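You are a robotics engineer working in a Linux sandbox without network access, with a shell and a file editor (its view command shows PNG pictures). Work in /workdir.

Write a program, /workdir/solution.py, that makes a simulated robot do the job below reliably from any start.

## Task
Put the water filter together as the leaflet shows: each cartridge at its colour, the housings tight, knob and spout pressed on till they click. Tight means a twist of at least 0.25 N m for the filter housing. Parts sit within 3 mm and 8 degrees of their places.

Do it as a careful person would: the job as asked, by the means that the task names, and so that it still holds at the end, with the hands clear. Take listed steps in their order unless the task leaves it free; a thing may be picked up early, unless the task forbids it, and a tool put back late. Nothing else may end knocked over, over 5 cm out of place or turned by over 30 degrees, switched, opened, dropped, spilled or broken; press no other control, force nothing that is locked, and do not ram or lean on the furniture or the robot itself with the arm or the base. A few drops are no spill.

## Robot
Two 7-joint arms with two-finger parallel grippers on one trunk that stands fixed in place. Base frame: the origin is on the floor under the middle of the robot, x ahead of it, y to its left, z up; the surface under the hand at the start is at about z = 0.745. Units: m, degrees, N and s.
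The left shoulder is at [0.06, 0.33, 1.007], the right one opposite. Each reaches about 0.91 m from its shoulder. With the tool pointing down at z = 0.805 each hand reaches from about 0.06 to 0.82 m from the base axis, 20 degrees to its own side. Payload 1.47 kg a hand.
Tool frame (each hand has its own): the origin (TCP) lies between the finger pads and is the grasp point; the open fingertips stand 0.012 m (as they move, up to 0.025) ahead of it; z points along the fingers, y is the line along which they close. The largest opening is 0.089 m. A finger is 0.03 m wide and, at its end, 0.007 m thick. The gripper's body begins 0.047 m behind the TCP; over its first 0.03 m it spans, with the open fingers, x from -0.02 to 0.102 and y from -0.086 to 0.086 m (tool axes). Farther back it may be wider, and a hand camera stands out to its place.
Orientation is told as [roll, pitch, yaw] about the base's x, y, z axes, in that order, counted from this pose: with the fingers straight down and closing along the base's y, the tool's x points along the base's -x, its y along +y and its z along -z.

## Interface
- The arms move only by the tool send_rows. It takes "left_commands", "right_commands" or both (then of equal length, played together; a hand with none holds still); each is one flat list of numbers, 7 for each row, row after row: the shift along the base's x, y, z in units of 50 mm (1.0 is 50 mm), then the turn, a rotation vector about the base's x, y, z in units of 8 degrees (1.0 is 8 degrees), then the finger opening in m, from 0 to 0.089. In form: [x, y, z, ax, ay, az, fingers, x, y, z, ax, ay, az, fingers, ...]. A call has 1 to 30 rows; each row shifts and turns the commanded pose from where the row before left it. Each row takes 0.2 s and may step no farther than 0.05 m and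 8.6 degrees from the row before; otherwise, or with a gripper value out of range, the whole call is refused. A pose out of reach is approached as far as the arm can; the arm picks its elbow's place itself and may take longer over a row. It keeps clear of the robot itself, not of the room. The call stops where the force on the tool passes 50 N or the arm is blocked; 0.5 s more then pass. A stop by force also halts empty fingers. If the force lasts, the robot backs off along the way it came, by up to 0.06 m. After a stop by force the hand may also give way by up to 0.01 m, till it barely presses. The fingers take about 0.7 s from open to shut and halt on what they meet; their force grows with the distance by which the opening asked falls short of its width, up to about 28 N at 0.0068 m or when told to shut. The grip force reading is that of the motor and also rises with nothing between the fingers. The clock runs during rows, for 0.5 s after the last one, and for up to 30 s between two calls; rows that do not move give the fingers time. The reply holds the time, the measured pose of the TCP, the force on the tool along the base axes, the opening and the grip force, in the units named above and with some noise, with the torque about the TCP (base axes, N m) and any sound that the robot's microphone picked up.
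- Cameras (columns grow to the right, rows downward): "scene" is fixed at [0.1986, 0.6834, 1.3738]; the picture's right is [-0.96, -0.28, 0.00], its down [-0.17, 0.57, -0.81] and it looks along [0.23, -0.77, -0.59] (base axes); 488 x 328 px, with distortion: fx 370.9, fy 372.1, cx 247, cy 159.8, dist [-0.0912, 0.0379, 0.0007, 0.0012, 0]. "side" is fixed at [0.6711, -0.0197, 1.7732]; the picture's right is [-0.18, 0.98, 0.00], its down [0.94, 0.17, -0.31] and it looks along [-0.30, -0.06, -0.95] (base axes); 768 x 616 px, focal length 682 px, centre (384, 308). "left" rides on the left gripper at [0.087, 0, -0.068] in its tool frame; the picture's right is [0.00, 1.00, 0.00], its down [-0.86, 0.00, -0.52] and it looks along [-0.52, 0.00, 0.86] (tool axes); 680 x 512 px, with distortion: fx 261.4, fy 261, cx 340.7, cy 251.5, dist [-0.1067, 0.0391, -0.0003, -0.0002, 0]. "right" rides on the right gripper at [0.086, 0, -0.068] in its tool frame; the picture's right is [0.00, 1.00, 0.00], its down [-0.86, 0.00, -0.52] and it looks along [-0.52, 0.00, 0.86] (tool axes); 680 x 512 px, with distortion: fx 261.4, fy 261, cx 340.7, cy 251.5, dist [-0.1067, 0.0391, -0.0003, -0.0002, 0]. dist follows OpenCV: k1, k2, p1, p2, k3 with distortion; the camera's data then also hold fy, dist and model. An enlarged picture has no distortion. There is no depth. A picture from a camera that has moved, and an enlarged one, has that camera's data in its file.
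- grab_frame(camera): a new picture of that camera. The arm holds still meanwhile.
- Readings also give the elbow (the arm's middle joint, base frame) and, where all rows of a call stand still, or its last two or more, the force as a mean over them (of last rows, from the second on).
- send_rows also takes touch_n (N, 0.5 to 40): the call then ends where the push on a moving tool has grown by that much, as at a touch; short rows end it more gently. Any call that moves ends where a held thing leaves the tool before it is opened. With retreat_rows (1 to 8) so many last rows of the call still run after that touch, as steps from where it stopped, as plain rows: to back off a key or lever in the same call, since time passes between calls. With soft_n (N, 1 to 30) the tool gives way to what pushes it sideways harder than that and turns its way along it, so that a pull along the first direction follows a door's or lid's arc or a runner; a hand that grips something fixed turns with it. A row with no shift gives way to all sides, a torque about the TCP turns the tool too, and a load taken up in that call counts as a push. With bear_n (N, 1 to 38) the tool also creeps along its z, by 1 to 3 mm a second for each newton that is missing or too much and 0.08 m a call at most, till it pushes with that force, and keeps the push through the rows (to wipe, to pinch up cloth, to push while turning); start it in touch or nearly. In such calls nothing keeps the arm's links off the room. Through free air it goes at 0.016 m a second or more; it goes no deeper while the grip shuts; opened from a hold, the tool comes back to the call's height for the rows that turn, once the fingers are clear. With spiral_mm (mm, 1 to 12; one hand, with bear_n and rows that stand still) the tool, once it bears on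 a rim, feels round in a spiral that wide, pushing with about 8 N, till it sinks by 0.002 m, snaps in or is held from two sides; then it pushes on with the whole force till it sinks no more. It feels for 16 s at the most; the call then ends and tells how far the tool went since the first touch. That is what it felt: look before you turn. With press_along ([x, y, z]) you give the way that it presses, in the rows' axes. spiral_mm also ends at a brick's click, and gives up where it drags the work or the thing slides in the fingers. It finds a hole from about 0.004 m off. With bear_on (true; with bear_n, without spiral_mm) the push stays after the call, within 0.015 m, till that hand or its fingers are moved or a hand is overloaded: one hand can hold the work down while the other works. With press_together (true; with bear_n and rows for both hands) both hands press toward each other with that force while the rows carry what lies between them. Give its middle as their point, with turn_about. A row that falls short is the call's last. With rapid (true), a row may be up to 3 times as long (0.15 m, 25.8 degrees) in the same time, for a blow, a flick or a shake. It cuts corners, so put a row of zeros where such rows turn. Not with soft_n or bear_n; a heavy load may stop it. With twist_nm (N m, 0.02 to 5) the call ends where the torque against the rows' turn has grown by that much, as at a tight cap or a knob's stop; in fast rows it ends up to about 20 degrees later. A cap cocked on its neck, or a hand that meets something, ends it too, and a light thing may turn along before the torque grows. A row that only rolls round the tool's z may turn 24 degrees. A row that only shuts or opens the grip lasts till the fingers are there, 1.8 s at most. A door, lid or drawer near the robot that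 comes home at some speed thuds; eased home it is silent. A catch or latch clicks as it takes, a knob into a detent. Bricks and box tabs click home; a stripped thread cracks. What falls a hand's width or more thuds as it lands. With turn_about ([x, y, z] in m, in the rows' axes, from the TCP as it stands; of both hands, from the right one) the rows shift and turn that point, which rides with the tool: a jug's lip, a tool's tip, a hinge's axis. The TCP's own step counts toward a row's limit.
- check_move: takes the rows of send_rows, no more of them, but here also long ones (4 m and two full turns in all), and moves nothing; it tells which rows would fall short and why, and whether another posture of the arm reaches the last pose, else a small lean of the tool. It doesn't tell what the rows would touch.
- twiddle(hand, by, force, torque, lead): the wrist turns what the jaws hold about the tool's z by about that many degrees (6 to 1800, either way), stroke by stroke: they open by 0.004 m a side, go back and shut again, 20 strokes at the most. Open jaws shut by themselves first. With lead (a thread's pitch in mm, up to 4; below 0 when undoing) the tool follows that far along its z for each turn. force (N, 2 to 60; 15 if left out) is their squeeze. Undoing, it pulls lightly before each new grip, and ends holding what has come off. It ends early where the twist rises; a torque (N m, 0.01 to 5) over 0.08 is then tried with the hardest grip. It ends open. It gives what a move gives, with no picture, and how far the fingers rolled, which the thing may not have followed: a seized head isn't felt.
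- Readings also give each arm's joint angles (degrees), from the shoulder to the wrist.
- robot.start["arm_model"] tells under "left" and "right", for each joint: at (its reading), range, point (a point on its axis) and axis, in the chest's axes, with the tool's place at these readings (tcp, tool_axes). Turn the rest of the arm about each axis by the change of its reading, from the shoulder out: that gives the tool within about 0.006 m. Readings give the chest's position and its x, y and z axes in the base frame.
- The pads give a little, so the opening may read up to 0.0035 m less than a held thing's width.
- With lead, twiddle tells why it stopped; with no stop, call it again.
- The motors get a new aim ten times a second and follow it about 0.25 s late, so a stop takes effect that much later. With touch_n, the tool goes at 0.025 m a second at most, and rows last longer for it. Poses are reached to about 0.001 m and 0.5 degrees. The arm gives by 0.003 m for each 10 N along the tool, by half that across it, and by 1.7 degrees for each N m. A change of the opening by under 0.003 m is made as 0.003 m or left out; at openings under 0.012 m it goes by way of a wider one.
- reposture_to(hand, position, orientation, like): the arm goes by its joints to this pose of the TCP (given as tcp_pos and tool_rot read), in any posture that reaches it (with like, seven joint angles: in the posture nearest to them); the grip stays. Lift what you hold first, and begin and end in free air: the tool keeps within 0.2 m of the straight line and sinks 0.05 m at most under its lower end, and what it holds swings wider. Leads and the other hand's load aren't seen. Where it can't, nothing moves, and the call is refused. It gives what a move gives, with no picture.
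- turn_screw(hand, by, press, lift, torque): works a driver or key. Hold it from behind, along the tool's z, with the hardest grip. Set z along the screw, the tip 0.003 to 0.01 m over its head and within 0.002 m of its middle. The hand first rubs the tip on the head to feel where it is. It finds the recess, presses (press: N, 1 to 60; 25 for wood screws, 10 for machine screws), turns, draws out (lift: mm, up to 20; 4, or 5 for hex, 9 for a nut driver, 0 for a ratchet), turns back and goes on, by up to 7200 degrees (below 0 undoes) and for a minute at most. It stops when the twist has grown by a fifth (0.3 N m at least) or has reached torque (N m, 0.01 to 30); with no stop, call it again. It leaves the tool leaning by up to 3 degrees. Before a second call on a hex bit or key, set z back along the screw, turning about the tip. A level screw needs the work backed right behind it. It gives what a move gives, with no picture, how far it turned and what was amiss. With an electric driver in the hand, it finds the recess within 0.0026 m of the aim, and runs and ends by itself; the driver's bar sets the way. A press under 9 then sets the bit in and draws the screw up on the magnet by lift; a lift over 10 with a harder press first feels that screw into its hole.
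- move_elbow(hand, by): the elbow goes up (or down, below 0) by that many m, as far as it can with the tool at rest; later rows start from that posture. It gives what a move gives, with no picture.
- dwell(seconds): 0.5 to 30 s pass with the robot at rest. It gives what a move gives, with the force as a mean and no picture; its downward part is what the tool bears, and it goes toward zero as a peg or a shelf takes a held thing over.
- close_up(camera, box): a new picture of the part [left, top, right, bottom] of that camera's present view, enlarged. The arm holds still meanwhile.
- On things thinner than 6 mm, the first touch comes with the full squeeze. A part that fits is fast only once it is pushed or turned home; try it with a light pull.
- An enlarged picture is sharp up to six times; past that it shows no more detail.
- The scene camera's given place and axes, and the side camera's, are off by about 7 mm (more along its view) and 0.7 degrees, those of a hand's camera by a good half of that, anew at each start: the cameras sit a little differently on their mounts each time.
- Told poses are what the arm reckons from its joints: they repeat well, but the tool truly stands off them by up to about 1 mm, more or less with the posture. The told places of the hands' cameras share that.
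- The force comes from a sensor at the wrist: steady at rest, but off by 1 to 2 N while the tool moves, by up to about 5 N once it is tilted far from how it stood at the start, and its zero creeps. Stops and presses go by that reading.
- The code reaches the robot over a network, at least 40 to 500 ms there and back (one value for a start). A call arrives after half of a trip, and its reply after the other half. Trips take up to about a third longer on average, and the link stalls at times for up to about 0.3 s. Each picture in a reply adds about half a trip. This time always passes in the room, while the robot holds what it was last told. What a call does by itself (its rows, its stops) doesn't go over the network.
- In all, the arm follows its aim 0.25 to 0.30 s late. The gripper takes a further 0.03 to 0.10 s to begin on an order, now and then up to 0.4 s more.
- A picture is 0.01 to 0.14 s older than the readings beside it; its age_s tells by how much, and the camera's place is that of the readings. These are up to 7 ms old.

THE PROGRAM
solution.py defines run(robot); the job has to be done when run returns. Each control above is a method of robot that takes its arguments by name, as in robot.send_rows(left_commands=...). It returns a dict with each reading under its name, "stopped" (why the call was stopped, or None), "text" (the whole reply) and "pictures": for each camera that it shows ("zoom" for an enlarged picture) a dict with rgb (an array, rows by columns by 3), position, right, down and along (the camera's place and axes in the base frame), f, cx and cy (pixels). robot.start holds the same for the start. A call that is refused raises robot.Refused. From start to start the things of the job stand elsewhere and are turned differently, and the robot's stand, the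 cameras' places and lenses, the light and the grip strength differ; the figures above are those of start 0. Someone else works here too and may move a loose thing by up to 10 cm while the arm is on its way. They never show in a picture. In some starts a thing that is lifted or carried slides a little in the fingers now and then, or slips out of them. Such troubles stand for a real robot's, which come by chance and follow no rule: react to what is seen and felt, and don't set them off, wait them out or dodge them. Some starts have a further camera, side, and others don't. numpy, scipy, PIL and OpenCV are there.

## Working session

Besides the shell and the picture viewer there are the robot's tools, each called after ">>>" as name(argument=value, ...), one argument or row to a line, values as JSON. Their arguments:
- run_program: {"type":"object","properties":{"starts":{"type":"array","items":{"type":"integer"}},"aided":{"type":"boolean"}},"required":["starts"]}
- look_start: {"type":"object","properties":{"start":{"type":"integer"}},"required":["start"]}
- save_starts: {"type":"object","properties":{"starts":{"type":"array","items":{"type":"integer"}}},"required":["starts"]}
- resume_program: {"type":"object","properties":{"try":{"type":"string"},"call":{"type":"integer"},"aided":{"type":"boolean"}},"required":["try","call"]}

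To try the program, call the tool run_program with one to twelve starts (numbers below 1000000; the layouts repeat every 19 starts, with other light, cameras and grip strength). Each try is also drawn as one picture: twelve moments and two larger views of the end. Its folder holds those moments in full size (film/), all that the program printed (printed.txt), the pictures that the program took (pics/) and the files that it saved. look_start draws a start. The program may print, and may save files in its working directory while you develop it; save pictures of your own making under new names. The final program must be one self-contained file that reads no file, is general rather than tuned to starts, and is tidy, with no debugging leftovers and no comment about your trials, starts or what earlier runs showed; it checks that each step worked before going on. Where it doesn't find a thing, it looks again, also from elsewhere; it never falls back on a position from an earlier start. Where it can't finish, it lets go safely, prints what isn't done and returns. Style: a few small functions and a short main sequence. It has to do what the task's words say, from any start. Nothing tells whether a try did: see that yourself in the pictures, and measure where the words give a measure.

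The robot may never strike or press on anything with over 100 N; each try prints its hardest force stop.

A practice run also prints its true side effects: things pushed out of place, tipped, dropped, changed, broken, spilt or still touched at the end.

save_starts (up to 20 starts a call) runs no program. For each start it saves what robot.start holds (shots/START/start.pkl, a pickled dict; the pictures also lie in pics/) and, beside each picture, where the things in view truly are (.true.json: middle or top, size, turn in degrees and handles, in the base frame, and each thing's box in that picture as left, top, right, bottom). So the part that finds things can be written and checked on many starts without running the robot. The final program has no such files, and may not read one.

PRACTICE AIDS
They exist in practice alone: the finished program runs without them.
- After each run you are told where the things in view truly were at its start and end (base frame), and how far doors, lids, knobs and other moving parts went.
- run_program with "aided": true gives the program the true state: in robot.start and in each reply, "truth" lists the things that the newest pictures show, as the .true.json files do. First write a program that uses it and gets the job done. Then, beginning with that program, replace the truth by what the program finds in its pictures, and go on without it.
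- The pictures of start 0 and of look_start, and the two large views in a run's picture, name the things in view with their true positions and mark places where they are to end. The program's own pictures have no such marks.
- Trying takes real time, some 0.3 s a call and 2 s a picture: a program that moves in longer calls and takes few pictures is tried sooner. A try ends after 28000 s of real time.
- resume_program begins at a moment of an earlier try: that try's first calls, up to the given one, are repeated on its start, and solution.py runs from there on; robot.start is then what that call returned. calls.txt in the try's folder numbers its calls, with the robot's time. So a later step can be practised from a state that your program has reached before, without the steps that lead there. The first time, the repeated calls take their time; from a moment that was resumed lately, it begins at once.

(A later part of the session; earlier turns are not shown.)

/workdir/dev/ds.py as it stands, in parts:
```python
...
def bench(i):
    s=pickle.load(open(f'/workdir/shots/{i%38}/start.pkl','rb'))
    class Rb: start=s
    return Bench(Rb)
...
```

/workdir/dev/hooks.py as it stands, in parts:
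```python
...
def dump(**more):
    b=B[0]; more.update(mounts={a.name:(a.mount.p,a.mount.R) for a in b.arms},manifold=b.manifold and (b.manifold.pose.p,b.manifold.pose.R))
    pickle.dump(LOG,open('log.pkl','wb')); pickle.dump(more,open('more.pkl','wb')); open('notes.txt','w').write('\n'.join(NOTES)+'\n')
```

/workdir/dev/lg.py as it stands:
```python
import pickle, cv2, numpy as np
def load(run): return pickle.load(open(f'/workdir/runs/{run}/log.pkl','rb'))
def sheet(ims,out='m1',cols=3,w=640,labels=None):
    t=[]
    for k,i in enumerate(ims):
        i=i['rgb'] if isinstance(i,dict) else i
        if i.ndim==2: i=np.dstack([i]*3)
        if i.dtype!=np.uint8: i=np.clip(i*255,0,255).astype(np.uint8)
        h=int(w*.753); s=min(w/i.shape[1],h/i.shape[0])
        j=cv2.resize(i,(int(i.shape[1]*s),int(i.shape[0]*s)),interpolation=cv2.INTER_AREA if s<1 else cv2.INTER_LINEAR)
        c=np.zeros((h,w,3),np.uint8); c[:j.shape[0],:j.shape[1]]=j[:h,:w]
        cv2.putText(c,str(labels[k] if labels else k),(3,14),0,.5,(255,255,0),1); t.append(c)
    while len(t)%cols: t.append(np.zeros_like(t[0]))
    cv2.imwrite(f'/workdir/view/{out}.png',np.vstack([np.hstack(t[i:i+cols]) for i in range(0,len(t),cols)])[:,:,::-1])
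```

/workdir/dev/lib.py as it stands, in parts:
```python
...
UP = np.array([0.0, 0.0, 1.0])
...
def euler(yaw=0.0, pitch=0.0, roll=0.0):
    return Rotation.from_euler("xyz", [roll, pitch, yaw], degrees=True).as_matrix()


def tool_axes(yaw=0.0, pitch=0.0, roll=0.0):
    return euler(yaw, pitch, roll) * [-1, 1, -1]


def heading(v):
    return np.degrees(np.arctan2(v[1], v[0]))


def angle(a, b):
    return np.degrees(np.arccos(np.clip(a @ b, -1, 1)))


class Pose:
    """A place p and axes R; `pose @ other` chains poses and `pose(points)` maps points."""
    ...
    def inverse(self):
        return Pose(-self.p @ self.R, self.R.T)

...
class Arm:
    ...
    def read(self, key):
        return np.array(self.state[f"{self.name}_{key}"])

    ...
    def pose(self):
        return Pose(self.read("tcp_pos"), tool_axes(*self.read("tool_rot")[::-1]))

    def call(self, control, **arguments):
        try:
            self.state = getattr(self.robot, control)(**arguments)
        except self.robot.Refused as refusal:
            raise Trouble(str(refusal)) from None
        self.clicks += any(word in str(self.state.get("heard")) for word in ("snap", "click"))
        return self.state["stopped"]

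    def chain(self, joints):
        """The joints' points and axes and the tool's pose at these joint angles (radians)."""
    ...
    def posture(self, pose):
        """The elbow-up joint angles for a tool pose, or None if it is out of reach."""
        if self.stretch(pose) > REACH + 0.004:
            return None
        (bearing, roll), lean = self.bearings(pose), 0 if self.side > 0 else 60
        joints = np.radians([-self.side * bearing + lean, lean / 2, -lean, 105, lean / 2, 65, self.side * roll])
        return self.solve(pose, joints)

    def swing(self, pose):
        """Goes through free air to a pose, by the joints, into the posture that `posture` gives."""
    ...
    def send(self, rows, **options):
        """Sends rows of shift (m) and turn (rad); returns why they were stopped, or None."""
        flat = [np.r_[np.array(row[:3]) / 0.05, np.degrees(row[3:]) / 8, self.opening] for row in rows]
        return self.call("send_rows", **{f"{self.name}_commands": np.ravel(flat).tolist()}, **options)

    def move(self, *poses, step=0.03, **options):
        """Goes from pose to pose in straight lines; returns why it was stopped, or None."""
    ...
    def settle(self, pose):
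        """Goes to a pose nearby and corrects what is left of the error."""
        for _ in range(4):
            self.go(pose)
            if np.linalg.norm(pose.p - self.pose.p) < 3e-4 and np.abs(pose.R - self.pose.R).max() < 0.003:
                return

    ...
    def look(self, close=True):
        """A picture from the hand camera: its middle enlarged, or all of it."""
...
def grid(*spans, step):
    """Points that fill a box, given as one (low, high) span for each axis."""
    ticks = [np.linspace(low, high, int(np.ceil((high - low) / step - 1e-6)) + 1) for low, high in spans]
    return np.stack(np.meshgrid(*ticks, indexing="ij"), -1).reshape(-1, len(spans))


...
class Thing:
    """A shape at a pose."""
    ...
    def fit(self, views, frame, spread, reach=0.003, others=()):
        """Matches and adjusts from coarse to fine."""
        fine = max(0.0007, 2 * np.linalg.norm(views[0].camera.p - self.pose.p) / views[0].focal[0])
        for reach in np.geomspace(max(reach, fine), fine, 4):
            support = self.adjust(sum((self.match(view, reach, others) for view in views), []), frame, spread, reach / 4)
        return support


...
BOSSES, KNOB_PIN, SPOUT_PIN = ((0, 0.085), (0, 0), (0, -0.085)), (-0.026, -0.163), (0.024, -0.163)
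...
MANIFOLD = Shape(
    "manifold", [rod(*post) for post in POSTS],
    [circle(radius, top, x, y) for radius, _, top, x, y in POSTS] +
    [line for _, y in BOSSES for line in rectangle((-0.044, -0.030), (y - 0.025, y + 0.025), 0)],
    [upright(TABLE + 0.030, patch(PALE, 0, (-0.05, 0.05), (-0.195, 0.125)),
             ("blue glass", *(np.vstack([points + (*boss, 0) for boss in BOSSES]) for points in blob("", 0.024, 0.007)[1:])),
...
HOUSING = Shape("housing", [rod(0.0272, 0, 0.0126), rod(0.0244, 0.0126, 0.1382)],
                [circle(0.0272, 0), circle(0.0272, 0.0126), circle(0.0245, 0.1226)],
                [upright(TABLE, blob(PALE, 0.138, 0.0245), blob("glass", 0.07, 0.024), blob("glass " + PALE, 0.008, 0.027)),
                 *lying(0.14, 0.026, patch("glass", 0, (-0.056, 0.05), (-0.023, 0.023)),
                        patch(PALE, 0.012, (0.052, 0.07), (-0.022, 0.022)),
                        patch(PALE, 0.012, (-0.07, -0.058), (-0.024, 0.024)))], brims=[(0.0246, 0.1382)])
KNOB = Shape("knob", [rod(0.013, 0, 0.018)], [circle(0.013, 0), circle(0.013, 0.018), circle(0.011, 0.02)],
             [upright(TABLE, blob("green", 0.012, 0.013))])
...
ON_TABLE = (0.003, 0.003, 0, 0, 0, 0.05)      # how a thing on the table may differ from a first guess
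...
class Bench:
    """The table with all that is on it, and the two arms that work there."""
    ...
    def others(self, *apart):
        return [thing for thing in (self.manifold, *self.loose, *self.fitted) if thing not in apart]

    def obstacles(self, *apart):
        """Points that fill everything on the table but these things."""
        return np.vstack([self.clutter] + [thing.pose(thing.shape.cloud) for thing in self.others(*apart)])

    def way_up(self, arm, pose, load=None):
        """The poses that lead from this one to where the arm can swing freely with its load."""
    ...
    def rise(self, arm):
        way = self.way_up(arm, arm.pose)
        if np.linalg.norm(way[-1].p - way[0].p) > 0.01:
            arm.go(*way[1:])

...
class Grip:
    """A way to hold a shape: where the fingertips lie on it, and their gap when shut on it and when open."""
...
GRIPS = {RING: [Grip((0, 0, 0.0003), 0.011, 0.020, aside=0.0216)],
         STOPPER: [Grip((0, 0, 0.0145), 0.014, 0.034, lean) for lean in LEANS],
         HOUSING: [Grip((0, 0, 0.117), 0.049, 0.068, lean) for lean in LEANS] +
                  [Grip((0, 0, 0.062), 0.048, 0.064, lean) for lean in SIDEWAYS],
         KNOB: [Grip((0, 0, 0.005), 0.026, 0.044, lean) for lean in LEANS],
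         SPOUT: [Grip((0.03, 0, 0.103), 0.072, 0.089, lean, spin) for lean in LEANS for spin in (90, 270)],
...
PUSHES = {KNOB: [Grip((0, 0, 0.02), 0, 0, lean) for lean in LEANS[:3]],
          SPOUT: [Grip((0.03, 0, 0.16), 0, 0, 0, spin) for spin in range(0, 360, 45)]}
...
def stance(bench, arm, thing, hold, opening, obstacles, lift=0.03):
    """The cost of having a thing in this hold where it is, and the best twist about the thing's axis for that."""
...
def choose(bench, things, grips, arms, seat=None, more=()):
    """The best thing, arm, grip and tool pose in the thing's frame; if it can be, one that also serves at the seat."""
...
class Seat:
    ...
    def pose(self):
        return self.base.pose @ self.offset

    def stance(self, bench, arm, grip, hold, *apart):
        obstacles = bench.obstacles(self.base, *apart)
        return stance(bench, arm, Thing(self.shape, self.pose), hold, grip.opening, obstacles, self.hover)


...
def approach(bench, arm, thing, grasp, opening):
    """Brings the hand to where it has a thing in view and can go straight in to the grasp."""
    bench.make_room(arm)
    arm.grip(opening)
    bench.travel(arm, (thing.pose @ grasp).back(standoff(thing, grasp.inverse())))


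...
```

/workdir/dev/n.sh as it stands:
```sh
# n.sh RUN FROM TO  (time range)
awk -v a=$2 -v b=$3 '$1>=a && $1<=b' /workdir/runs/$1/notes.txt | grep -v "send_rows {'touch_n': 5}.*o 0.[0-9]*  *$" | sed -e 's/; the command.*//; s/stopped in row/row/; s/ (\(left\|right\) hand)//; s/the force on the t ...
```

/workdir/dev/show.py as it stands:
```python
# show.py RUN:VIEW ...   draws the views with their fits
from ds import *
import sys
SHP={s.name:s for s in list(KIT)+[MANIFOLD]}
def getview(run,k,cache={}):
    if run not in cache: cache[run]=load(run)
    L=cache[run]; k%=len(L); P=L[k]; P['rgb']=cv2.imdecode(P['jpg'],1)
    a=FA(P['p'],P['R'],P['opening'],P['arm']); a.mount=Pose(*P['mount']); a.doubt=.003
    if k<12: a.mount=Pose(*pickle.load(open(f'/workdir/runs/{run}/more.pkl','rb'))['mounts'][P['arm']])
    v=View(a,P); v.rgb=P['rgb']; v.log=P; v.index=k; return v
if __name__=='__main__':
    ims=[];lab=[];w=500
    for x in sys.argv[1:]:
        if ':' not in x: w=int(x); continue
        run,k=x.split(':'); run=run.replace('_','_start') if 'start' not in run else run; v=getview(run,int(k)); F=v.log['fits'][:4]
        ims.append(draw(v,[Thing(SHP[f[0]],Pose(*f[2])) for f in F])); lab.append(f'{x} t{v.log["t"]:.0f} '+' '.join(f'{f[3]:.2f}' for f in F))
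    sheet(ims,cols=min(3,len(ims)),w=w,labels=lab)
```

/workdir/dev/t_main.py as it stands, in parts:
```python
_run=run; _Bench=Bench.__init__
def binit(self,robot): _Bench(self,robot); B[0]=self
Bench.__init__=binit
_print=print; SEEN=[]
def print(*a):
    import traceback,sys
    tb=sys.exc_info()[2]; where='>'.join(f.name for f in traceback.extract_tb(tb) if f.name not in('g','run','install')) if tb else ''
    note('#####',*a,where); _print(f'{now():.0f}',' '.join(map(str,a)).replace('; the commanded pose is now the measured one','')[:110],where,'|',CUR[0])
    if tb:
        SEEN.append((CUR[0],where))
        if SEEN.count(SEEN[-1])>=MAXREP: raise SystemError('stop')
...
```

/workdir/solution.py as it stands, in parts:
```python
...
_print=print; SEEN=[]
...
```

```bash
cd /workdir/dev && cat > t_meet.py <<'E'
from ds import *
b=bench(2); b.wall=-.42; b.clutter=np.array([[.5,0,.75]]); b.manifold=Thing(MANIFOLD,Pose((.575,.085,.775)))
for gi in (1,0):
  giver,taker=b.arms[gi],b.arms[1-gi]
  for lean in (90,-90,75,-105,130,-130,180):
    g=Grip((0,0,.062),.048,.064,lean); o=[]
    for yaw in (90,70,110,50,130):
        th=Thing(HOUSING,Pose((0.42, 0, 1.04), euler(taker.side * yaw, abs(lean)/2)) @ Pose((0, 0, -.07)))
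        best=None
        for spin in range(0,360,10):
            p=th.pose@Pose(R=euler(spin))@g.hold.inverse()
            tilt=angle(p.axis,-UP)
            if tilt<abs(lean)/2+3:
                q=giver.posture(p)
                if q is not None and (best is None or tilt+abs(np.degrees(q[6]))/10<best[0]): best=(tilt+abs(np.degrees(q[6]))/10,np.degrees(q).round().astype(int).tolist())
        o.append(f'{yaw}:{best and best[1]}')
    print(giver.name,lean,*o[:3])
E
python t_meet.py
```

```text
right 90 90:[133, 34, -122, 128, 75, 80, -104] 70:[153, 38, -131, 138, 77, 59, -86] 110:[109, 30, -104, 115, 70, 97, -118]
right -90 90:[133, 34, -122, 128, 75, 80, 76] 70:[153, 38, -131, 138, 77, 59, 94] 110:[109, 30, -104, 115, 70, 97, 62]
right 75 90:[134, 33, -121, 125, 67, 78, -98] 70:[162, 38, -131, 138, 63, 46, -68] 110:[113, 30, -105, 113, 64, 92, -114]
right -105 90:[131, 34, -122, 132, 83, 84, 70] 70:[154, 39, -133, 142, 88, 60, 86] 110:[104, 31, -102, 117, 76, 101, 58]
right 130 90:[124, 35, -119, 137, 95, 92, -118] 70:[152, 41, -133, 149, 105, 65, -107] 110:[94, 32, -95, 120, 85, 110, -128]
right -130 90:[124, 35, -119, 137, 95, 92, 62] 70:[162, 42, -134, 152, 110, 51, 66] 110:[94, 32, -95, 120, 85, 110, 52]
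right 180 90:[104, 34, -101, 144, 115, 113, -1] 70:[140, 39, -121, 159, 134, 88, 2] 110:[74, 35, -77, 124, 101, 128, 5]
left 90 90:[26, -15, 0, 131, 52, 53, -92] 70:[42, -26, 0, 147, 38, 16, -56] 110:[22, -4, 0, 118, 48, 72, -106]
left -90 90:[26, -15, 0, 131, 52, 53, 88] 70:[36, -23, 0, 141, 49, 32, 109] 110:[22, -4, 0, 118, 48, 72, 74]
left 75 90:[29, -14, 0, 128, 41, 54, -83] 70:[41, -24, 0, 143, 20, 25, -39] 110:[25, -4, 0, 116, 40, 70, -100]
left -105 90:[23, -15, 0, 134, 62, 55, 78] 70:[35, -24, 0, 144, 66, 30, 94] 110:[19, -2, -1, 119, 55, 75, 68]
left 130 90:[15, -8, 1, 132, 73, 71, -109] 70:[25, -21, 0, 145, 87, 47, -104] 110:[14, 7, -1, 113, 62, 90, -114]
left -130 90:[23, -19, 0, 143, 84, 51, 55] 70:[44, -26, 0, 146, 131, 12, 25] 110:[14, -5, 1, 128, 71, 74, 50]
left 180 90:[10, -4, 1, 143, 98, 83, 1] 70:[22, -19, 0, 156, 123, 63, 5] 110:[8, 12, 0, 124, 82, 98, 4]
```

```bash
cd /workdir/dev && cat > t_meet2.py <<'E'
from show import *
v=getview('016_start2',55)
b=bench(2); b.wall=-.42; b.clutter=np.array([[.5,0,.75]]); b.manifold=Thing(MANIFOLD,Pose((.575,.085,.775)))
g=b.arms[1]; th=Thing(HOUSING,Pose())
hold=[x for x in GRIPS[HOUSING] if np.linalg.norm(x.hold.p-(.0617,0,.015))<.005][0].hold
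p0=b.way_up(g,Pose((0.6922,-0.3535,0.7836),v.tool.R),th)[-1]; q0=g.posture(p0)
for yaw in (90,70,110):
    th.pose=Pose((0.42, 0, 1.04), euler(yaw, 45)) @ Pose((0, 0, -.069))
    c,tw=stance(b,g,th,hold,.089,b.obstacles()); print(yaw,c,tw and heading(tw.R[:,0]))
    if not tw: continue
    p1=b.way_up(g,th.pose@tw@hold.inverse(),th)[-1]; q1=g.posture(p1)
    print(np.degrees(q0).round(),np.degrees(q1).round(),p0.p,p1.p)
    print([g.chain(q0+(q1-q0)*t)[2].p.round(2).tolist() for t in np.linspace(0,1,7)])
E
python t_meet2.py
```

```text
90 3.963927560754699 0.0
[ 41.  42. -48.  50.   1.  90. -15.] [ 135.   33. -129.  119.   70.   86.   84.] [ 0.6922 -0.25    1.1086] [ 0.42       -0.01549626  1.12059677]
[[0.69, -0.25, 1.11], [0.65, -0.19, 1.09], [0.6, -0.14, 1.08], [0.55, -0.09, 1.08], [0.5, -0.06, 1.09], [0.46, -0.03, 1.1], [0.42, -0.02, 1.12]]
70 4.173190898966072 0.0
[ 41.  42. -48.  50.   1.  90. -15.] [ 156.   38. -139.  129.   68.   65.  103.] [ 0.6922 -0.25    1.1086] [ 0.41469997 -0.01456172  1.12059677]
[[0.69, -0.25, 1.11], [0.65, -0.17, 1.08], [0.61, -0.11, 1.08], [0.55, -0.06, 1.09], [0.5, -0.03, 1.1], [0.46, -0.02, 1.12], [0.41, -0.01, 1.12]]
110 3.7817167072219298 0.0
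[ 41.  42. -48.  50.   1.  90. -15.] [ 110.   28. -109.  105.   68.  103.   69.] [ 0.6922 -0.25    1.1086] [ 0.42530003 -0.01456172  1.12059677]
[[0.69, -0.25, 1.11], [0.65, -0.2, 1.09], [0.6, -0.15, 1.08], [0.55, -0.11, 1.08], [0.51, -0.08, 1.08], [0.46, -0.04, 1.1], [0.43, -0.01, 1.12]]
```

```bash
cd /workdir && sed -n 434,441p runs/016_start2/calls.txt; cat mk.sh; cat > dev/x1.py <<'E'
def run(robot):
    b=Bench(robot); b.wall=-.42; b.clutter=np.array([[.5,0,.75]]); b.manifold=Thing(MANIFOLD,Pose((.575,.085,.775)))
    g=b.arms[1]; th=Thing(HOUSING,Pose()); g.opening=0; g.held=th
    print(g.pose.p,g.read('joint angles'),b.arms[0].pose.p,b.arms[0].read('joint angles'))
    hold=[x for x in GRIPS[HOUSING] if np.linalg.norm(x.hold.p-(.0617,0,.015))<.005][0].hold
    home=g.pose
    for x,yaw in ((.42,90),(.42,110),(.42,130),(.48,90),(.48,110),(.54,90)):
        th.pose=Pose((x, 0, 1.04), euler(yaw, 45)) @ Pose((0, 0, -.069))
        c,tw=stance(b,g,th,hold,.089,b.obstacles())
        p1=b.way_up(g,th.pose@tw@hold.inverse(),th)[-1]; q1=g.posture(p1)
        try:
            g.swing(p1); print(x,yaw,'ok',np.degrees(q1).round(),g.read('joint angles')); g.swing(home)
        except Trouble as e: print(x,yaw,e,np.degrees(q1).round())
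E
cat src/*.py > dev/lib.py; cat dev/lib.py dev/x1.py > solution.py
```

```text
434 882.2 s send_rows
435 885.1 s send_rows
436 886.5 s send_rows
437 888.1 s send_rows
438 892.4 s send_rows
439 893.4 s send_rows
440 894.5 s reposture_to
441 898.5 s send_rows
cd /workdir; cat src/*.py > dev/lib.py; cat dev/lib.py dev/hooks.py dev/${1:-t_main}.py > solution.py; python -c "import solution"
```

>>> resume_program(
  try="016_start2",
  call=438,
)

```text
start 2: the program ran to its end; ended at 893 s after 6 calls; force stops 0; side effects: wf housing1 is still touched; picture: runs/017_start2/film.png
truly, at the start (base frame, m): seal ring middle [0.438, 0.182, 0.758], turned 12.0 degrees; sediment cartridge middle [0.726, 0.267, 0.792], turned 109.0 degrees; cartridge stopper middle [0.747, 0.142, 0.757], turned 113.0 degrees; seal ring middle [0.456, 0.097, 0.758], turned 12.0 degrees; carbon cartridge middle [0.572, 0.34, 0.792], turned 105.0 degrees; cartridge stopper middle [0.423, 0.341, 0.757], turned 7.0 degrees; seal ring middle [0.474, 0.012, 0.758], turned 12.0 degrees; ceramic cartridge middle [0.594, 0.249, 0.792], turned -42.0 degrees; cartridge stopper middle [0.614, 0.45, 0.757], turned -140.0 degrees; filter housing middle [0.686, -0.196, 0.771], turned 177.0 degrees; filter housing middle [0.686, -0.364, 0.771], turned -71.0 degrees; filter housing middle [0.542, -0.247, 0.771], turned -179.0 degrees; swan spout middle [0.753, 0.028, 0.835], turned -52.0 degrees; tap knob middle [0.494, -0.112, 0.755], turned 51.0 degrees; seal rest middle [0.456, 0.097, 0.75], turned -78.0 degrees; ribbed roller middle [0.455, 0.51, 0.765], turned -90.0 degrees
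truly, at the end (base frame, m): seal ring middle [0.575, 0.169, 0.777], turned -32.0 degrees; sediment cartridge middle [0.575, 0.17, 0.834], turned 99.0 degrees; cartridge stopper middle [0.576, 0.085, 0.887], turned 102.0 degrees; seal ring middle [0.575, 0.085, 0.777], turned 27.0 degrees; carbon cartridge middle [0.575, 0.085, 0.834], turned 74.0 degrees; cartridge stopper middle [0.576, 0.17, 0.887], turned -14.0 degrees; seal ring middle [0.575, 0.0, 0.777], turned 19.0 degrees; ceramic cartridge middle [0.575, 0.0, 0.834], turned -121.0 degrees; cartridge stopper middle [0.576, -0.001, 0.887], turned 120.0 degrees; filter housing middle [0.575, 0.17, 0.85], turned -144.0 degrees; filter housing middle [0.686, -0.263, 1.096], turned -71.0 degrees; filter housing middle [0.575, 0.085, 0.85], turned -173.0 degrees; swan spout middle [0.753, 0.028, 0.835], turned -52.0 degrees; tap knob middle [0.494, -0.112, 0.755], turned 51.0 degrees; ribbed roller middle [0.455, 0.51, 0.765], turned -90.0 degrees; brown studded roller middle [0.465, 0.585, 0.76], turned -90.0 degrees
[ 0.6918 -0.2518  1.1087] [ 41.4  41.7 -48.3  50.9   0.9  89.9 -14.8] [0.28   0.4198 1.1201] [ -18.8  -45.2   -2.   128.7   -1.2   96.4 -130.6]
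0.42 90 it found no way there; nothing moved [ 135.   33. -129.  119.   70.   86.   84.]
0.42 110 it found no way there; nothing moved [ 110.   28. -109.  105.   68.  103.   69.]
0.42 130 it found no way there; nothing moved [ 83.  28. -84.  88.  65. 117.  58.]
0.48 90 it found no way there; nothing moved [ 114.   29. -111.  109.   72.   88.   83.]
0.48 110 it found no way there; nothing moved [ 85.  28. -88.  93.  70. 105.  70.]
0.54 90 it found no way there; nothing moved [ 89.  28. -90.  96.  73.  89.  83.]
```

```bash
cd /workdir && cat > dev/x1.py <<'E'
def run(robot):
    b=Bench(robot); b.wall=-.42; b.clutter=np.array([[.5,0,.75]]); b.manifold=Thing(MANIFOLD,Pose((.575,.085,.775)))
    g=b.arms[1]; th=Thing(HOUSING,Pose()); g.opening=0; g.held=th
    hold=[x for x in GRIPS[HOUSING] if np.linalg.norm(x.hold.p-(.0617,0,.015))<.005][0].hold
    print(hold.R.round(2),g.pose.R.round(2))
    home=g.pose
    def tr(name,p):
        try:
            g.swing(p); print(name,'ok',np.degrees(g.posture(p)).round(),g.read('joint angles')); return True
        except Trouble as e: print(name,e,g.posture(p) is not None and np.degrees(g.posture(p)).round())
    th.pose=Pose((.42, 0, 1.04), euler(90, 45)) @ Pose((0, 0, -.069))
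    c,tw=stance(b,g,th,hold,.089,b.obstacles())
    p1=b.way_up(g,th.pose@tw@hold.inverse(),th)[-1]; print(p1.R.round(2))
    q0,q1=g.posture(home),g.posture(p1)
    for t in (.25,.5,.75,.9,1):
        tr(t,g.chain(q0+(q1-q0)*t)[2])
    print(g.move(p1),g.pose.p,g.read('joint angles'))
    tr('again',p1+(0,0,-.02))
    tr('home',home)
E
cat dev/lib.py dev/x1.py > solution.py
```

```text
(no output)
```

>>> resume_program(
  try="016_start2",
  call=438,
)

```text
start 2: the program ran to its end; ended at 901 s after 8 calls; force stops 0; side effects: wf housing1 is still touched; picture: runs/018_start2/film.png
truly, at the start (base frame, m): seal ring middle [0.438, 0.182, 0.758], turned 12.0 degrees; sediment cartridge middle [0.726, 0.267, 0.792], turned 109.0 degrees; cartridge stopper middle [0.747, 0.142, 0.757], turned 113.0 degrees; seal ring middle [0.456, 0.097, 0.758], turned 12.0 degrees; carbon cartridge middle [0.572, 0.34, 0.792], turned 105.0 degrees; cartridge stopper middle [0.423, 0.341, 0.757], turned 7.0 degrees; seal ring middle [0.474, 0.012, 0.758], turned 12.0 degrees; ceramic cartridge middle [0.594, 0.249, 0.792], turned -42.0 degrees; cartridge stopper middle [0.614, 0.45, 0.757], turned -140.0 degrees; filter housing middle [0.686, -0.196, 0.771], turned 177.0 degrees; filter housing middle [0.686, -0.364, 0.771], turned -71.0 degrees; filter housing middle [0.542, -0.247, 0.771], turned -179.0 degrees; swan spout middle [0.753, 0.028, 0.835], turned -52.0 degrees; tap knob middle [0.494, -0.112, 0.755], turned 51.0 degrees; seal rest middle [0.456, 0.097, 0.75], turned -78.0 degrees; ribbed roller middle [0.455, 0.51, 0.765], turned -90.0 degrees
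truly, at the end (base frame, m): seal ring middle [0.575, 0.169, 0.777], turned -32.0 degrees; sediment cartridge middle [0.575, 0.17, 0.834], turned 99.0 degrees; cartridge stopper middle [0.576, 0.085, 0.887], turned 102.0 degrees; seal ring middle [0.575, 0.085, 0.777], turned 27.0 degrees; carbon cartridge middle [0.575, 0.085, 0.834], turned 74.0 degrees; cartridge stopper middle [0.576, 0.17, 0.887], turned -14.0 degrees; seal ring middle [0.575, 0.0, 0.777], turned 19.0 degrees; ceramic cartridge middle [0.575, 0.0, 0.834], turned -121.0 degrees; cartridge stopper middle [0.576, -0.001, 0.887], turned 120.0 degrees; filter housing middle [0.575, 0.17, 0.85], turned -144.0 degrees; filter housing middle [0.42, 0.001, 1.096], turned 158.0 degrees; filter housing middle [0.575, 0.085, 0.85], turned -173.0 degrees; swan spout middle [0.753, 0.028, 0.835], turned -52.0 degrees; tap knob middle [0.494, -0.112, 0.755], turned 51.0 degrees; seal rest middle [0.457, 0.098, 0.75], turned -78.0 degrees; ribbed roller middle [0.455, 0.51, 0.765], turned -90.0 degrees
[[-0.  0. -1.]
 [ 0.  1.  0.]
 [ 1.  0. -0.]] [[ 0.95  0.27  0.16]
 [ 0.32 -0.82 -0.47]
 [ 0.    0.5  -0.87]]
[[-0.   -1.    0.  ]
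 [-0.71  0.    0.71]
 [-0.71  0.   -0.71]]
0.25 ok [ 61.  35. -60.  68.  11.  88.  14.] [ 59.7  32.8 -54.9  69.1   7.7  86.9  15.7]
0.5 ok [ 87.  29. -80.  86.  26.  84.  40.] [ 87.   26.6 -77.6  86.7  23.5  82.5  42.3]
0.75 ok [ 117.   28. -108.  103.   46.   82.   63.] [ 117.    27.  -107.7  103.1   45.7   81.5   63.7]
0.9 ok [ 130.   30. -122.  113.   60.   83.   76.] [ 128.7   31.5 -121.6  112.9   61.5   84.5   75.1]
1 ok [ 135.   33. -129.  119.   70.   86.   84.] [ 132.3   34.6 -127.5  119.1   71.8   88.7   83.6]
None [ 0.42   -0.0158  1.1203] [ 132.7   35.3 -127.8  119.8   72.4   88.3   83.5]
again ok [ 135.   33. -127.  122.   71.   85.   82.] [ 132.3   35.3 -126.2  122.1   73.3   86.9   81.1]
home it found no way there; nothing moved [ 42.  42. -49.  51.   1.  90. -15.]
```

```bash
cd /workdir && for s in 0 12; do sh dev/n.sh 016_start$s 1130 1330 | grep -E "put|choose knob|bear_n|lower" | head -6; done; cat > dev/mkres.py <<'E'
# mkres.py RUN BODY : builds solution.py = lib + hooks + state of RUN + BODY
import sys,pickle,numpy as np,glob
runs=sys.argv[1].split(',')
S={}
for run in runs:
    m=pickle.load(open(f'/workdir/runs/{run}/more.pkl','rb'))
    S[run]=dict(mounts={k:(v[0].tolist(),v[1].tolist()) for k,v in m['mounts'].items()},manifold=(m['manifold'][0].tolist(),m['manifold'][1].tolist()))
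src=''.join(open(f).read() for f in sorted(glob.glob('/workdir/src/*.py')))
open('/workdir/dev/lib.py','w').write(src)
open('/workdir/solution.py','w').write(src+open('/workdir/dev/hooks.py').read()+f'\nSTATE={S[runs[0]]!r}\n'+'''
def restore(robot):
    b=Bench(robot); b.manifold=Thing(MANIFOLD,Pose(*STATE['manifold'])); b.wall=-.42
    for a in b.arms: a.mount=Pose(*STATE['mounts'][a.name]); a.doubt=.003; a.opening=float(a.read('opening'))
    b.clutter=b.manifold.pose(grid((-0.05, 0.05), (-0.195, 0.125), (-0.028, 0), step=0.005))
    return b
'''+open(f'/workdir/dev/{sys.argv[2]}.py').read())
E
cat > dev/x2.py <<'E'
MODE=1
def run(robot):
    b=restore(robot); m=b.manifold
    b.fitted=[Thing(HOUSING,m.pose@Pose((*p,.004))) for p in BOSSES]
    part=Thing(KNOB,m.pose@Pose((*KNOB_PIN,0))); b.fitted.append(part)
    _, arm, grip, grasp = choose(b, [part], PUSHES[KNOB][:1], b.arms)
    approach(b, arm, part, grasp, 0)
    part.fit([arm.look()], part.pose, ON_TABLE, others=b.others(part))
    pose=part.pose@grasp; _print(arm.name,part.pose.p,pose.R[:,0].round(2))
    arm.settle(pose+.01*UP); f0,t0=arm.read('wrist_force'),arm.read('wrist_torque')
    def st(n): _print(n,((arm.pose.p-pose.p)*1000).round(1),(arm.read('wrist_force')-f0).round(1),(arm.read('wrist_torque')-t0).round(3),Rotation.from_matrix(arm.pose.R@pose.R.T).as_rotvec(degrees=True).round(1),arm.state.get('heard') or '',str(arm.state['stopped'] or '')[:40])
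    arm.move(pose + -0.004 * UP, step=0.001, touch_n=3); st('touch')
    if MODE==1:
        for k in range(25):
            push=arm.read('wrist_force')-f0
            if arm.clicks or push[2]>44: break
            arm.send([np.r_[push[:2]*5e-5,-.0008,0,0,0]]*2+[np.zeros(6)]*2); st(k)
        arm.send([np.zeros(6)]*10); st('wait')
        arm.send([np.r_[0,0,.005,0,0,0]]*8); st('up')
    dump()
E
python dev/mkres.py 016_start16 x2
```

```text
1138 c523 choose knob [ 0.307 -0.28 0.754] right tilt 12 roll -1 cpu 7.6
1190 c547 r {'bear_n': 15} [ 0.399 -0.1805 0.8071] F [-7.3 -0.8 14.9] o 0.0252 
1190 c547 lower [0.6 0.3 0.4]
1193 c550 put 
1193 c550 choose knob [ 0.399 -0.179 0.784] left tilt 12 roll -51 cpu 4.8
1275 c604 choose knob [ 0.399 -0.178 0.784] left tilt 12 roll -51 cpu 4.4
1261 c576 choose knob [ 0.41 -0.281 0.754] right tilt 12 roll 2 cpu 5.4
1317 c608 r {'bear_n': 15} [ 0.549 -0.1802 0.8075] F [-7.4 -0.1 14.9] o 0.026 
1317 c608 lower [0.5 0.2 0.3]
1321 c611 put 
1321 c611 choose knob [ 0.549 -0.178 0.784] right tilt 12 roll 14 cpu 4.3
```

>>> resume_program(
  try="016_start16",
  call=516,
)

```text
start 16: the program crashed; ended at 1196 s after 0 calls; force stops 0; side effects: none; picture: runs/019_start16/film.png
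truly, at the start (base frame, m): seal ring middle [0.451, 0.047, 0.758], turned 7.0 degrees; sediment cartridge middle [0.645, 0.106, 0.792], turned -78.0 degrees; cartridge stopper middle [0.682, 0.027, 0.757], turned 168.0 degrees; seal ring middle [0.462, -0.039, 0.758], turned 7.0 degrees; carbon cartridge middle [0.639, 0.195, 0.792], turned 31.0 degrees; cartridge stopper middle [0.462, 0.229, 0.757], turned 116.0 degrees; seal ring middle [0.473, -0.125, 0.758], turned 7.0 degrees; ceramic cartridge middle [0.562, 0.158, 0.792], turned 153.0 degrees; cartridge stopper middle [0.689, -0.069, 0.757], turned -16.0 degrees; filter housing middle [0.728, -0.349, 0.771], turned 97.0 degrees; filter housing middle [0.554, -0.433, 0.771], turned 51.0 degrees; filter housing middle [0.562, -0.316, 0.771], turned 90.0 degrees; swan spout middle [0.741, -0.173, 0.835], turned -65.0 degrees; tap knob middle [0.469, -0.215, 0.755], turned -76.0 degrees; red studded roller middle [0.47, 0.51, 0.76], turned -90.0 degrees; end knob middle [0.465, 0.582, 0.757], turned 0.0 degrees
truly, at the end (base frame, m): seal ring middle [0.575, 0.02, 0.777], turned 11.0 degrees; sediment cartridge middle [0.575, 0.02, 0.834], turned -88.0 degrees; cartridge stopper middle [0.575, -0.15, 0.888], turned -142.0 degrees; seal ring middle [0.575, -0.065, 0.777], turned 5.0 degrees; carbon cartridge middle [0.575, -0.065, 0.834], turned 10.0 degrees; cartridge stopper middle [0.576, 0.02, 0.887], turned 96.0 degrees; seal ring middle [0.575, -0.149, 0.777], turned -3.0 degrees; ceramic cartridge middle [0.575, -0.15, 0.834], turned 133.0 degrees; cartridge stopper middle [0.576, -0.065, 0.888], turned 14.0 degrees; filter housing middle [0.575, -0.065, 0.85], turned 35.0 degrees; filter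 housing middle [0.575, 0.02, 0.85], turned 86.0 degrees; filter housing middle [0.575, -0.15, 0.85], turned 9.0 degrees; swan spout middle [0.741, -0.173, 0.835], turned -65.0 degrees; tap knob middle [0.549, -0.228, 0.786], turned -146.0 degrees; spout stand middle [0.735, -0.159, 0.759], turned -65.0 degrees; seal rest middle [0.461, -0.038, 0.75], turned -83.0 degrees
Traceback (most recent call last):
  File "solution.py", line 1082, in run
    _, arm, grip, grasp = choose(b, [part], PUSHES[KNOB][:1], b.arms)
                          ~~~~~~^^^^^^^^^^^^^^^^^^^^^^^^^^^^^^^^^^^^^
  File "solution.py", line 1063, in g
    note(name,x); return r
    ~~~~^^^^^^^^
  File "solution.py", line 1033, in note
    def note(*a): NOTES.append(f'{now():.0f} c{CALLS[0]} '+' '.join(str(x) for x in a))
                                  ~~~^^
  File "solution.py", line 1032, in now
    def now(): return max(a.state['time_s'] for a in B[0].arms)
                                                     ^^^^^^^^^
AttributeError: 'NoneType' object has no attribute 'arms'
```

```bash
cd /workdir && python - <<'E'
t=open('dev/t_main.py').read()
a='''_run=run; _Bench=Bench.__init__
def binit(self,robot): _Bench(self,robot); B[0]=self
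Bench.__init__=binit
_print=print; SEEN=[]
'''
assert a in t
open('dev/t_main.py','w').write(t.replace(a,''))
open('dev/hooks.py','a').write(a)
E
python dev/mkres.py 016_start16 x2
```

```text
(no output)
```

>>> resume_program(
  try="016_start16",
  call=516,
)

```text
start 16: the program crashed; ended at 1209 s after 4 calls; force stops 0; side effects: none; picture: runs/020_start16/film.png
truly, at the start (base frame, m): seal ring middle [0.451, 0.047, 0.758], turned 7.0 degrees; sediment cartridge middle [0.645, 0.106, 0.792], turned -78.0 degrees; cartridge stopper middle [0.682, 0.027, 0.757], turned 168.0 degrees; seal ring middle [0.462, -0.039, 0.758], turned 7.0 degrees; carbon cartridge middle [0.639, 0.195, 0.792], turned 31.0 degrees; cartridge stopper middle [0.462, 0.229, 0.757], turned 116.0 degrees; seal ring middle [0.473, -0.125, 0.758], turned 7.0 degrees; ceramic cartridge middle [0.562, 0.158, 0.792], turned 153.0 degrees; cartridge stopper middle [0.689, -0.069, 0.757], turned -16.0 degrees; filter housing middle [0.728, -0.349, 0.771], turned 97.0 degrees; filter housing middle [0.554, -0.433, 0.771], turned 51.0 degrees; filter housing middle [0.562, -0.316, 0.771], turned 90.0 degrees; swan spout middle [0.741, -0.173, 0.835], turned -65.0 degrees; tap knob middle [0.469, -0.215, 0.755], turned -76.0 degrees; red studded roller middle [0.47, 0.51, 0.76], turned -90.0 degrees; end knob middle [0.465, 0.582, 0.757], turned 0.0 degrees
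truly, at the end (base frame, m): seal ring middle [0.575, 0.02, 0.777], turned 11.0 degrees; sediment cartridge middle [0.575, 0.02, 0.834], turned -88.0 degrees; cartridge stopper middle [0.575, -0.15, 0.888], turned -142.0 degrees; seal ring middle [0.575, -0.065, 0.777], turned 5.0 degrees; carbon cartridge middle [0.575, -0.065, 0.834], turned 10.0 degrees; seal ring middle [0.575, -0.149, 0.777], turned -3.0 degrees; ceramic cartridge middle [0.575, -0.15, 0.834], turned 133.0 degrees; filter housing middle [0.575, -0.065, 0.85], turned 35.0 degrees; filter housing middle [0.575, 0.02, 0.85], turned 86.0 degrees; filter housing middle [0.575, -0.15, 0.85], turned 9.0 degrees; swan spout middle [0.741, -0.173, 0.835], turned -65.0 degrees; tap knob middle [0.549, -0.228, 0.786], turned -146.0 degrees; spout stand middle [0.735, -0.159, 0.759], turned -65.0 degrees; seal rest middle [0.461, -0.038, 0.75], turned -83.0 degrees; leaflet middle [0.916, -0.073, 0.878], turned -90.0 degrees; ribbed roller middle [0.455, 0.36, 0.765], turned -90.0 degrees
Traceback (most recent call last):
  File "solution.py", line 1088, in run
    part.fit([arm.look()], part.pose, ON_TABLE, others=b.others(part))
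              ~~~~~~~~^^
  File "solution.py", line 213, in look
    height, width = self.robot.start["pictures"][self.name]["rgb"].shape[:2]
                    ~~~~~~~~~~~~~~~~~~~~~~~~~~~~^^^^^^^^^^^
KeyError: 'right'
```

```bash
cd /workdir && python - <<'E'
t=open('dev/mkres.py').read()
t=t.replace("def restore(robot):\n","def restore(robot):\n    robot.start['pictures']={n:robot.grab_frame(camera=n)['pictures'][n] for n in('left','right')}\n")
open('dev/mkres.py','w').write(t)
E
python dev/mkres.py 016_start16 x2
```

```text
(no output)
```

>>> resume_program(
  try="016_start16",
  call=516,
)

```text
start 16: the program ran to its end; ended at 1234 s after 20 calls; force stops 0; side effects: none; picture: runs/021_start16/film.png
truly, at the start (base frame, m): seal ring middle [0.451, 0.047, 0.758], turned 7.0 degrees; sediment cartridge middle [0.645, 0.106, 0.792], turned -78.0 degrees; cartridge stopper middle [0.682, 0.027, 0.757], turned 168.0 degrees; seal ring middle [0.462, -0.039, 0.758], turned 7.0 degrees; carbon cartridge middle [0.639, 0.195, 0.792], turned 31.0 degrees; cartridge stopper middle [0.462, 0.229, 0.757], turned 116.0 degrees; seal ring middle [0.473, -0.125, 0.758], turned 7.0 degrees; ceramic cartridge middle [0.562, 0.158, 0.792], turned 153.0 degrees; cartridge stopper middle [0.689, -0.069, 0.757], turned -16.0 degrees; filter housing middle [0.728, -0.349, 0.771], turned 97.0 degrees; filter housing middle [0.554, -0.433, 0.771], turned 51.0 degrees; filter housing middle [0.562, -0.316, 0.771], turned 90.0 degrees; swan spout middle [0.741, -0.173, 0.835], turned -65.0 degrees; tap knob middle [0.469, -0.215, 0.755], turned -76.0 degrees; red studded roller middle [0.47, 0.51, 0.76], turned -90.0 degrees; end knob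 middle [0.465, 0.582, 0.757], turned 0.0 degrees
truly, at the end (base frame, m): seal ring middle [0.575, 0.02, 0.777], turned 11.0 degrees; sediment cartridge middle [0.575, 0.02, 0.834], turned -88.0 degrees; cartridge stopper middle [0.575, -0.15, 0.888], turned -142.0 degrees; seal ring middle [0.575, -0.065, 0.777], turned 5.0 degrees; carbon cartridge middle [0.575, -0.065, 0.834], turned 10.0 degrees; seal ring middle [0.575, -0.149, 0.777], turned -3.0 degrees; ceramic cartridge middle [0.575, -0.15, 0.834], turned 133.0 degrees; filter housing middle [0.575, -0.065, 0.85], turned 35.0 degrees; filter housing middle [0.575, 0.02, 0.85], turned 86.0 degrees; filter housing middle [0.575, -0.15, 0.85], turned 9.0 degrees; swan spout middle [0.741, -0.173, 0.835], turned -65.0 degrees; tap knob middle [0.549, -0.228, 0.785], turned -147.0 degrees; spout stand middle [0.735, -0.159, 0.759], turned -65.0 degrees; seal rest middle [0.461, -0.038, 0.75], turned -83.0 degrees; leaflet middle [0.916, -0.073, 0.878], turned -90.0 degrees; ribbed roller middle [0.455, 0.36, 0.765], turned -90.0 degrees
right [ 0.54964582 -0.228428    0.775     ] [-0.34  0.94  0.  ]
touch [0.1 0.  1.3] [0.2 0.  1.4] [ 0.    0.01 -0.01] [-0.1 -0.1  0. ]  stopped in row 12 (right hand): the forc
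0 [0.2 0.1 1.2] [-1.1 -0.1  4.4] [ 0.02  0.03 -0.01] [-0.1 -0.1  0. ]  
1 [0.2 0.  1.2] [-2.3 -0.2  6.8] [0.02 0.08 0.  ] [ 0.  -0.1  0. ]  
2 [0.2 0.1 1.1] [-3.5 -1.2 10.6] [-0.01  0.09 -0.01] [-0.1 -0.1 -0.1]  
3 [0.1 0.  1.1] [-2.8 -0.5 12.2] [0.   0.05 0.  ] [-0.  -0.2  0. ]  
4 [0.2 0.  1. ] [-4.5 -0.5 16.3] [0.01 0.13 0.  ] [ 0.1 -0.2  0. ]  
5 [0.2 0.  1. ] [-5.6 -0.5 18.6] [ 0.01  0.15 -0.01] [ 0.1 -0.2  0. ]  
6 [0.2 0.  0.9] [-5.9  0.1 22.2] [0.03 0.18 0.  ] [ 0.1 -0.4  0. ]  
7 [0.3 0.  0.8] [-6.4  0.2 24. ] [0.02 0.23 0.  ] [ 0.2 -0.3  0. ]  
8 [-0.   0.2  0. ] [-7.  -1.  26.2] [0.04 0.22 0.02] [ 0.1 -0.4  0. ] snap 
wait [-0.   0.2  0. ] [-7.3 -0.9 26.2] [0.03 0.18 0.02] [ 0.1 -0.4  0. ]  
up [-3.3  0.3 26.7] [ 0.   0.3 -0.3] [-0.05  0.01 -0.01] [-0.1 -0.   0.1]
```

```bash
cd /workdir && cat > dev/x3.py <<'E'
def run(robot):
    b=Bench(robot); a=b.arms[1]
    for arm in b.arms: b.rise(arm); arm.grip(.012)
    print(a.read('joint angles'),a.read('elbow'))
    if ELBOW: a.call('move_elbow',hand='right',by=.1); print(a.state['text'][:150],a.read('joint angles'),a.read('elbow'))
    try: a.swing(Pose((.6,-.2,1.09),tool_axes(-180,15))); print('ok')
    except Trouble as e: print(e)
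    print(a.pose.p,a.read('joint angles'),a.read('elbow'),a.state['time_s'])
ELBOW=0
E
cat dev/lib.py dev/x3.py > solution.py
```

```text
(no output)
```

>>> run_program(
  starts=[3],
)

```text
start 3: the program ran to its end; ended at 6 s after 4 calls; force stops 0; side effects: none; picture: runs/022_start3/film.png
truly, at the start (base frame, m): seal ring middle [0.477, 0.168, 0.758], turned 6.0 degrees; sediment cartridge middle [0.718, 0.194, 0.792], turned -158.0 degrees; cartridge stopper middle [0.653, 0.174, 0.757], turned -144.0 degrees; seal ring middle [0.486, 0.081, 0.758], turned 6.0 degrees; carbon cartridge middle [0.577, 0.323, 0.792], turned 8.0 degrees; cartridge stopper middle [0.643, 0.385, 0.757], turned -175.0 degrees; seal ring middle [0.495, -0.005, 0.758], turned 6.0 degrees; ceramic cartridge middle [0.697, 0.261, 0.792], turned 114.0 degrees; cartridge stopper middle [0.761, 0.096, 0.757], turned -70.0 degrees; filter housing middle [0.71, -0.192, 0.771], turned -108.0 degrees; filter housing middle [0.723, -0.291, 0.771], turned -86.0 degrees; filter housing middle [0.523, -0.26, 0.771], turned 151.0 degrees; swan spout middle [0.678, -0.044, 0.835], turned -81.0 degrees; tap knob middle [0.466, -0.089, 0.755], turned 60.0 degrees; brown studded roller middle [0.465, 0.585, 0.76], turned -90.0 degrees; red studded roller middle [0.47, 0.66, 0.76], turned -90.0 degrees
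truly, at the end (base frame, m): seal ring middle [0.477, 0.168, 0.758], turned 6.0 degrees; sediment cartridge middle [0.718, 0.194, 0.792], turned -158.0 degrees; cartridge stopper middle [0.653, 0.174, 0.757], turned -144.0 degrees; seal ring middle [0.486, 0.081, 0.758], turned 6.0 degrees; carbon cartridge middle [0.577, 0.323, 0.792], turned 8.0 degrees; cartridge stopper middle [0.643, 0.385, 0.757], turned -175.0 degrees; seal ring middle [0.495, -0.005, 0.758], turned 6.0 degrees; ceramic cartridge middle [0.697, 0.261, 0.792], turned 114.0 degrees; cartridge stopper middle [0.761, 0.096, 0.757], turned -70.0 degrees; filter housing middle [0.71, -0.192, 0.771], turned -108.0 degrees; filter housing middle [0.723, -0.291, 0.771], turned -86.0 degrees; filter housing middle [0.523, -0.26, 0.771], turned 151.0 degrees; swan spout middle [0.678, -0.044, 0.835], turned -81.0 degrees; tap knob middle [0.466, -0.089, 0.755], turned 60.0 degrees; brown studded roller middle [0.465, 0.585, 0.76], turned -90.0 degrees; red studded roller middle [0.47, 0.66, 0.76], turned -90.0 degrees
[  82.5  -29.5  -46.6  118.8  -21.2   82.9 -137.4] [ 0.083  -0.4469  1.2799]
stopped (right hand): the arm was blocked; the commanded pose is now the measured one
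[ 0.4462 -0.1762  1.0354] [  84.5  -16.6  -57.3  113.5   -9.9   80.3 -107.3] [ 0.0989 -0.3901  1.2959] 5.9
```

```bash
cd /workdir && sed -i 's/^ELBOW=0/ELBOW=1/' dev/x3.py && cat dev/lib.py dev/x3.py > solution.py
```

```text
(no output)
```

>>> resume_program(
  try="022_start3",
  call=1,
)

```text
start 3: the program ran to its end; ended at 10 s after 5 calls; force stops 0; side effects: none; picture: runs/023_start3/film.png
truly, at the start (base frame, m): seal ring middle [0.477, 0.168, 0.758], turned 6.0 degrees; sediment cartridge middle [0.718, 0.194, 0.792], turned -158.0 degrees; cartridge stopper middle [0.653, 0.174, 0.757], turned -144.0 degrees; seal ring middle [0.486, 0.081, 0.758], turned 6.0 degrees; carbon cartridge middle [0.577, 0.323, 0.792], turned 8.0 degrees; cartridge stopper middle [0.643, 0.385, 0.757], turned -175.0 degrees; seal ring middle [0.495, -0.005, 0.758], turned 6.0 degrees; ceramic cartridge middle [0.697, 0.261, 0.792], turned 114.0 degrees; cartridge stopper middle [0.761, 0.096, 0.757], turned -70.0 degrees; filter housing middle [0.71, -0.192, 0.771], turned -108.0 degrees; filter housing middle [0.723, -0.291, 0.771], turned -86.0 degrees; filter housing middle [0.523, -0.26, 0.771], turned 151.0 degrees; swan spout middle [0.678, -0.044, 0.835], turned -81.0 degrees; tap knob middle [0.466, -0.089, 0.755], turned 60.0 degrees; brown studded roller middle [0.465, 0.585, 0.76], turned -90.0 degrees; red studded roller middle [0.47, 0.66, 0.76], turned -90.0 degrees
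truly, at the end (base frame, m): seal ring middle [0.477, 0.168, 0.758], turned 6.0 degrees; sediment cartridge middle [0.718, 0.194, 0.792], turned -158.0 degrees; cartridge stopper middle [0.653, 0.174, 0.757], turned -144.0 degrees; seal ring middle [0.486, 0.081, 0.758], turned 6.0 degrees; carbon cartridge middle [0.577, 0.323, 0.792], turned 8.0 degrees; cartridge stopper middle [0.643, 0.385, 0.757], turned -175.0 degrees; seal ring middle [0.495, -0.005, 0.758], turned 6.0 degrees; ceramic cartridge middle [0.697, 0.261, 0.792], turned 114.0 degrees; cartridge stopper middle [0.761, 0.096, 0.757], turned -70.0 degrees; filter housing middle [0.71, -0.192, 0.771], turned -108.0 degrees; filter housing middle [0.723, -0.291, 0.771], turned -86.0 degrees; filter housing middle [0.523, -0.26, 0.771], turned 151.0 degrees; swan spout middle [0.678, -0.044, 0.835], turned -81.0 degrees; tap knob middle [0.466, -0.089, 0.755], turned 60.0 degrees; brown studded roller middle [0.465, 0.585, 0.76], turned -90.0 degrees; red studded roller middle [0.47, 0.66, 0.76], turned -90.0 degrees
[  82.5  -29.4  -46.7  118.8  -21.2   82.9 -137.4] [ 0.0831 -0.4459  1.2801]
time_s: 6.3
left_tcp_pos: [0.3457, 0.6103, 1.1078]
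left_tool_rot: [0.0, 0.0, 0.0]
left_wrist_force: [0.0, 0.1, 0.0]
left_wrist_torque: [-0.02, 0.0, 0. [  61.7  -22.1  -31.9  119.5  -11.7   79.7 -146.2] [ 0.052  -0.4039  1.2951]
ok
[ 0.5997 -0.2002  1.0908] [ 89.4  26.1 -91.2  96.2  27.7  70.   -4.5] [ 0.114  -0.2021  1.271 ] 9.9
```

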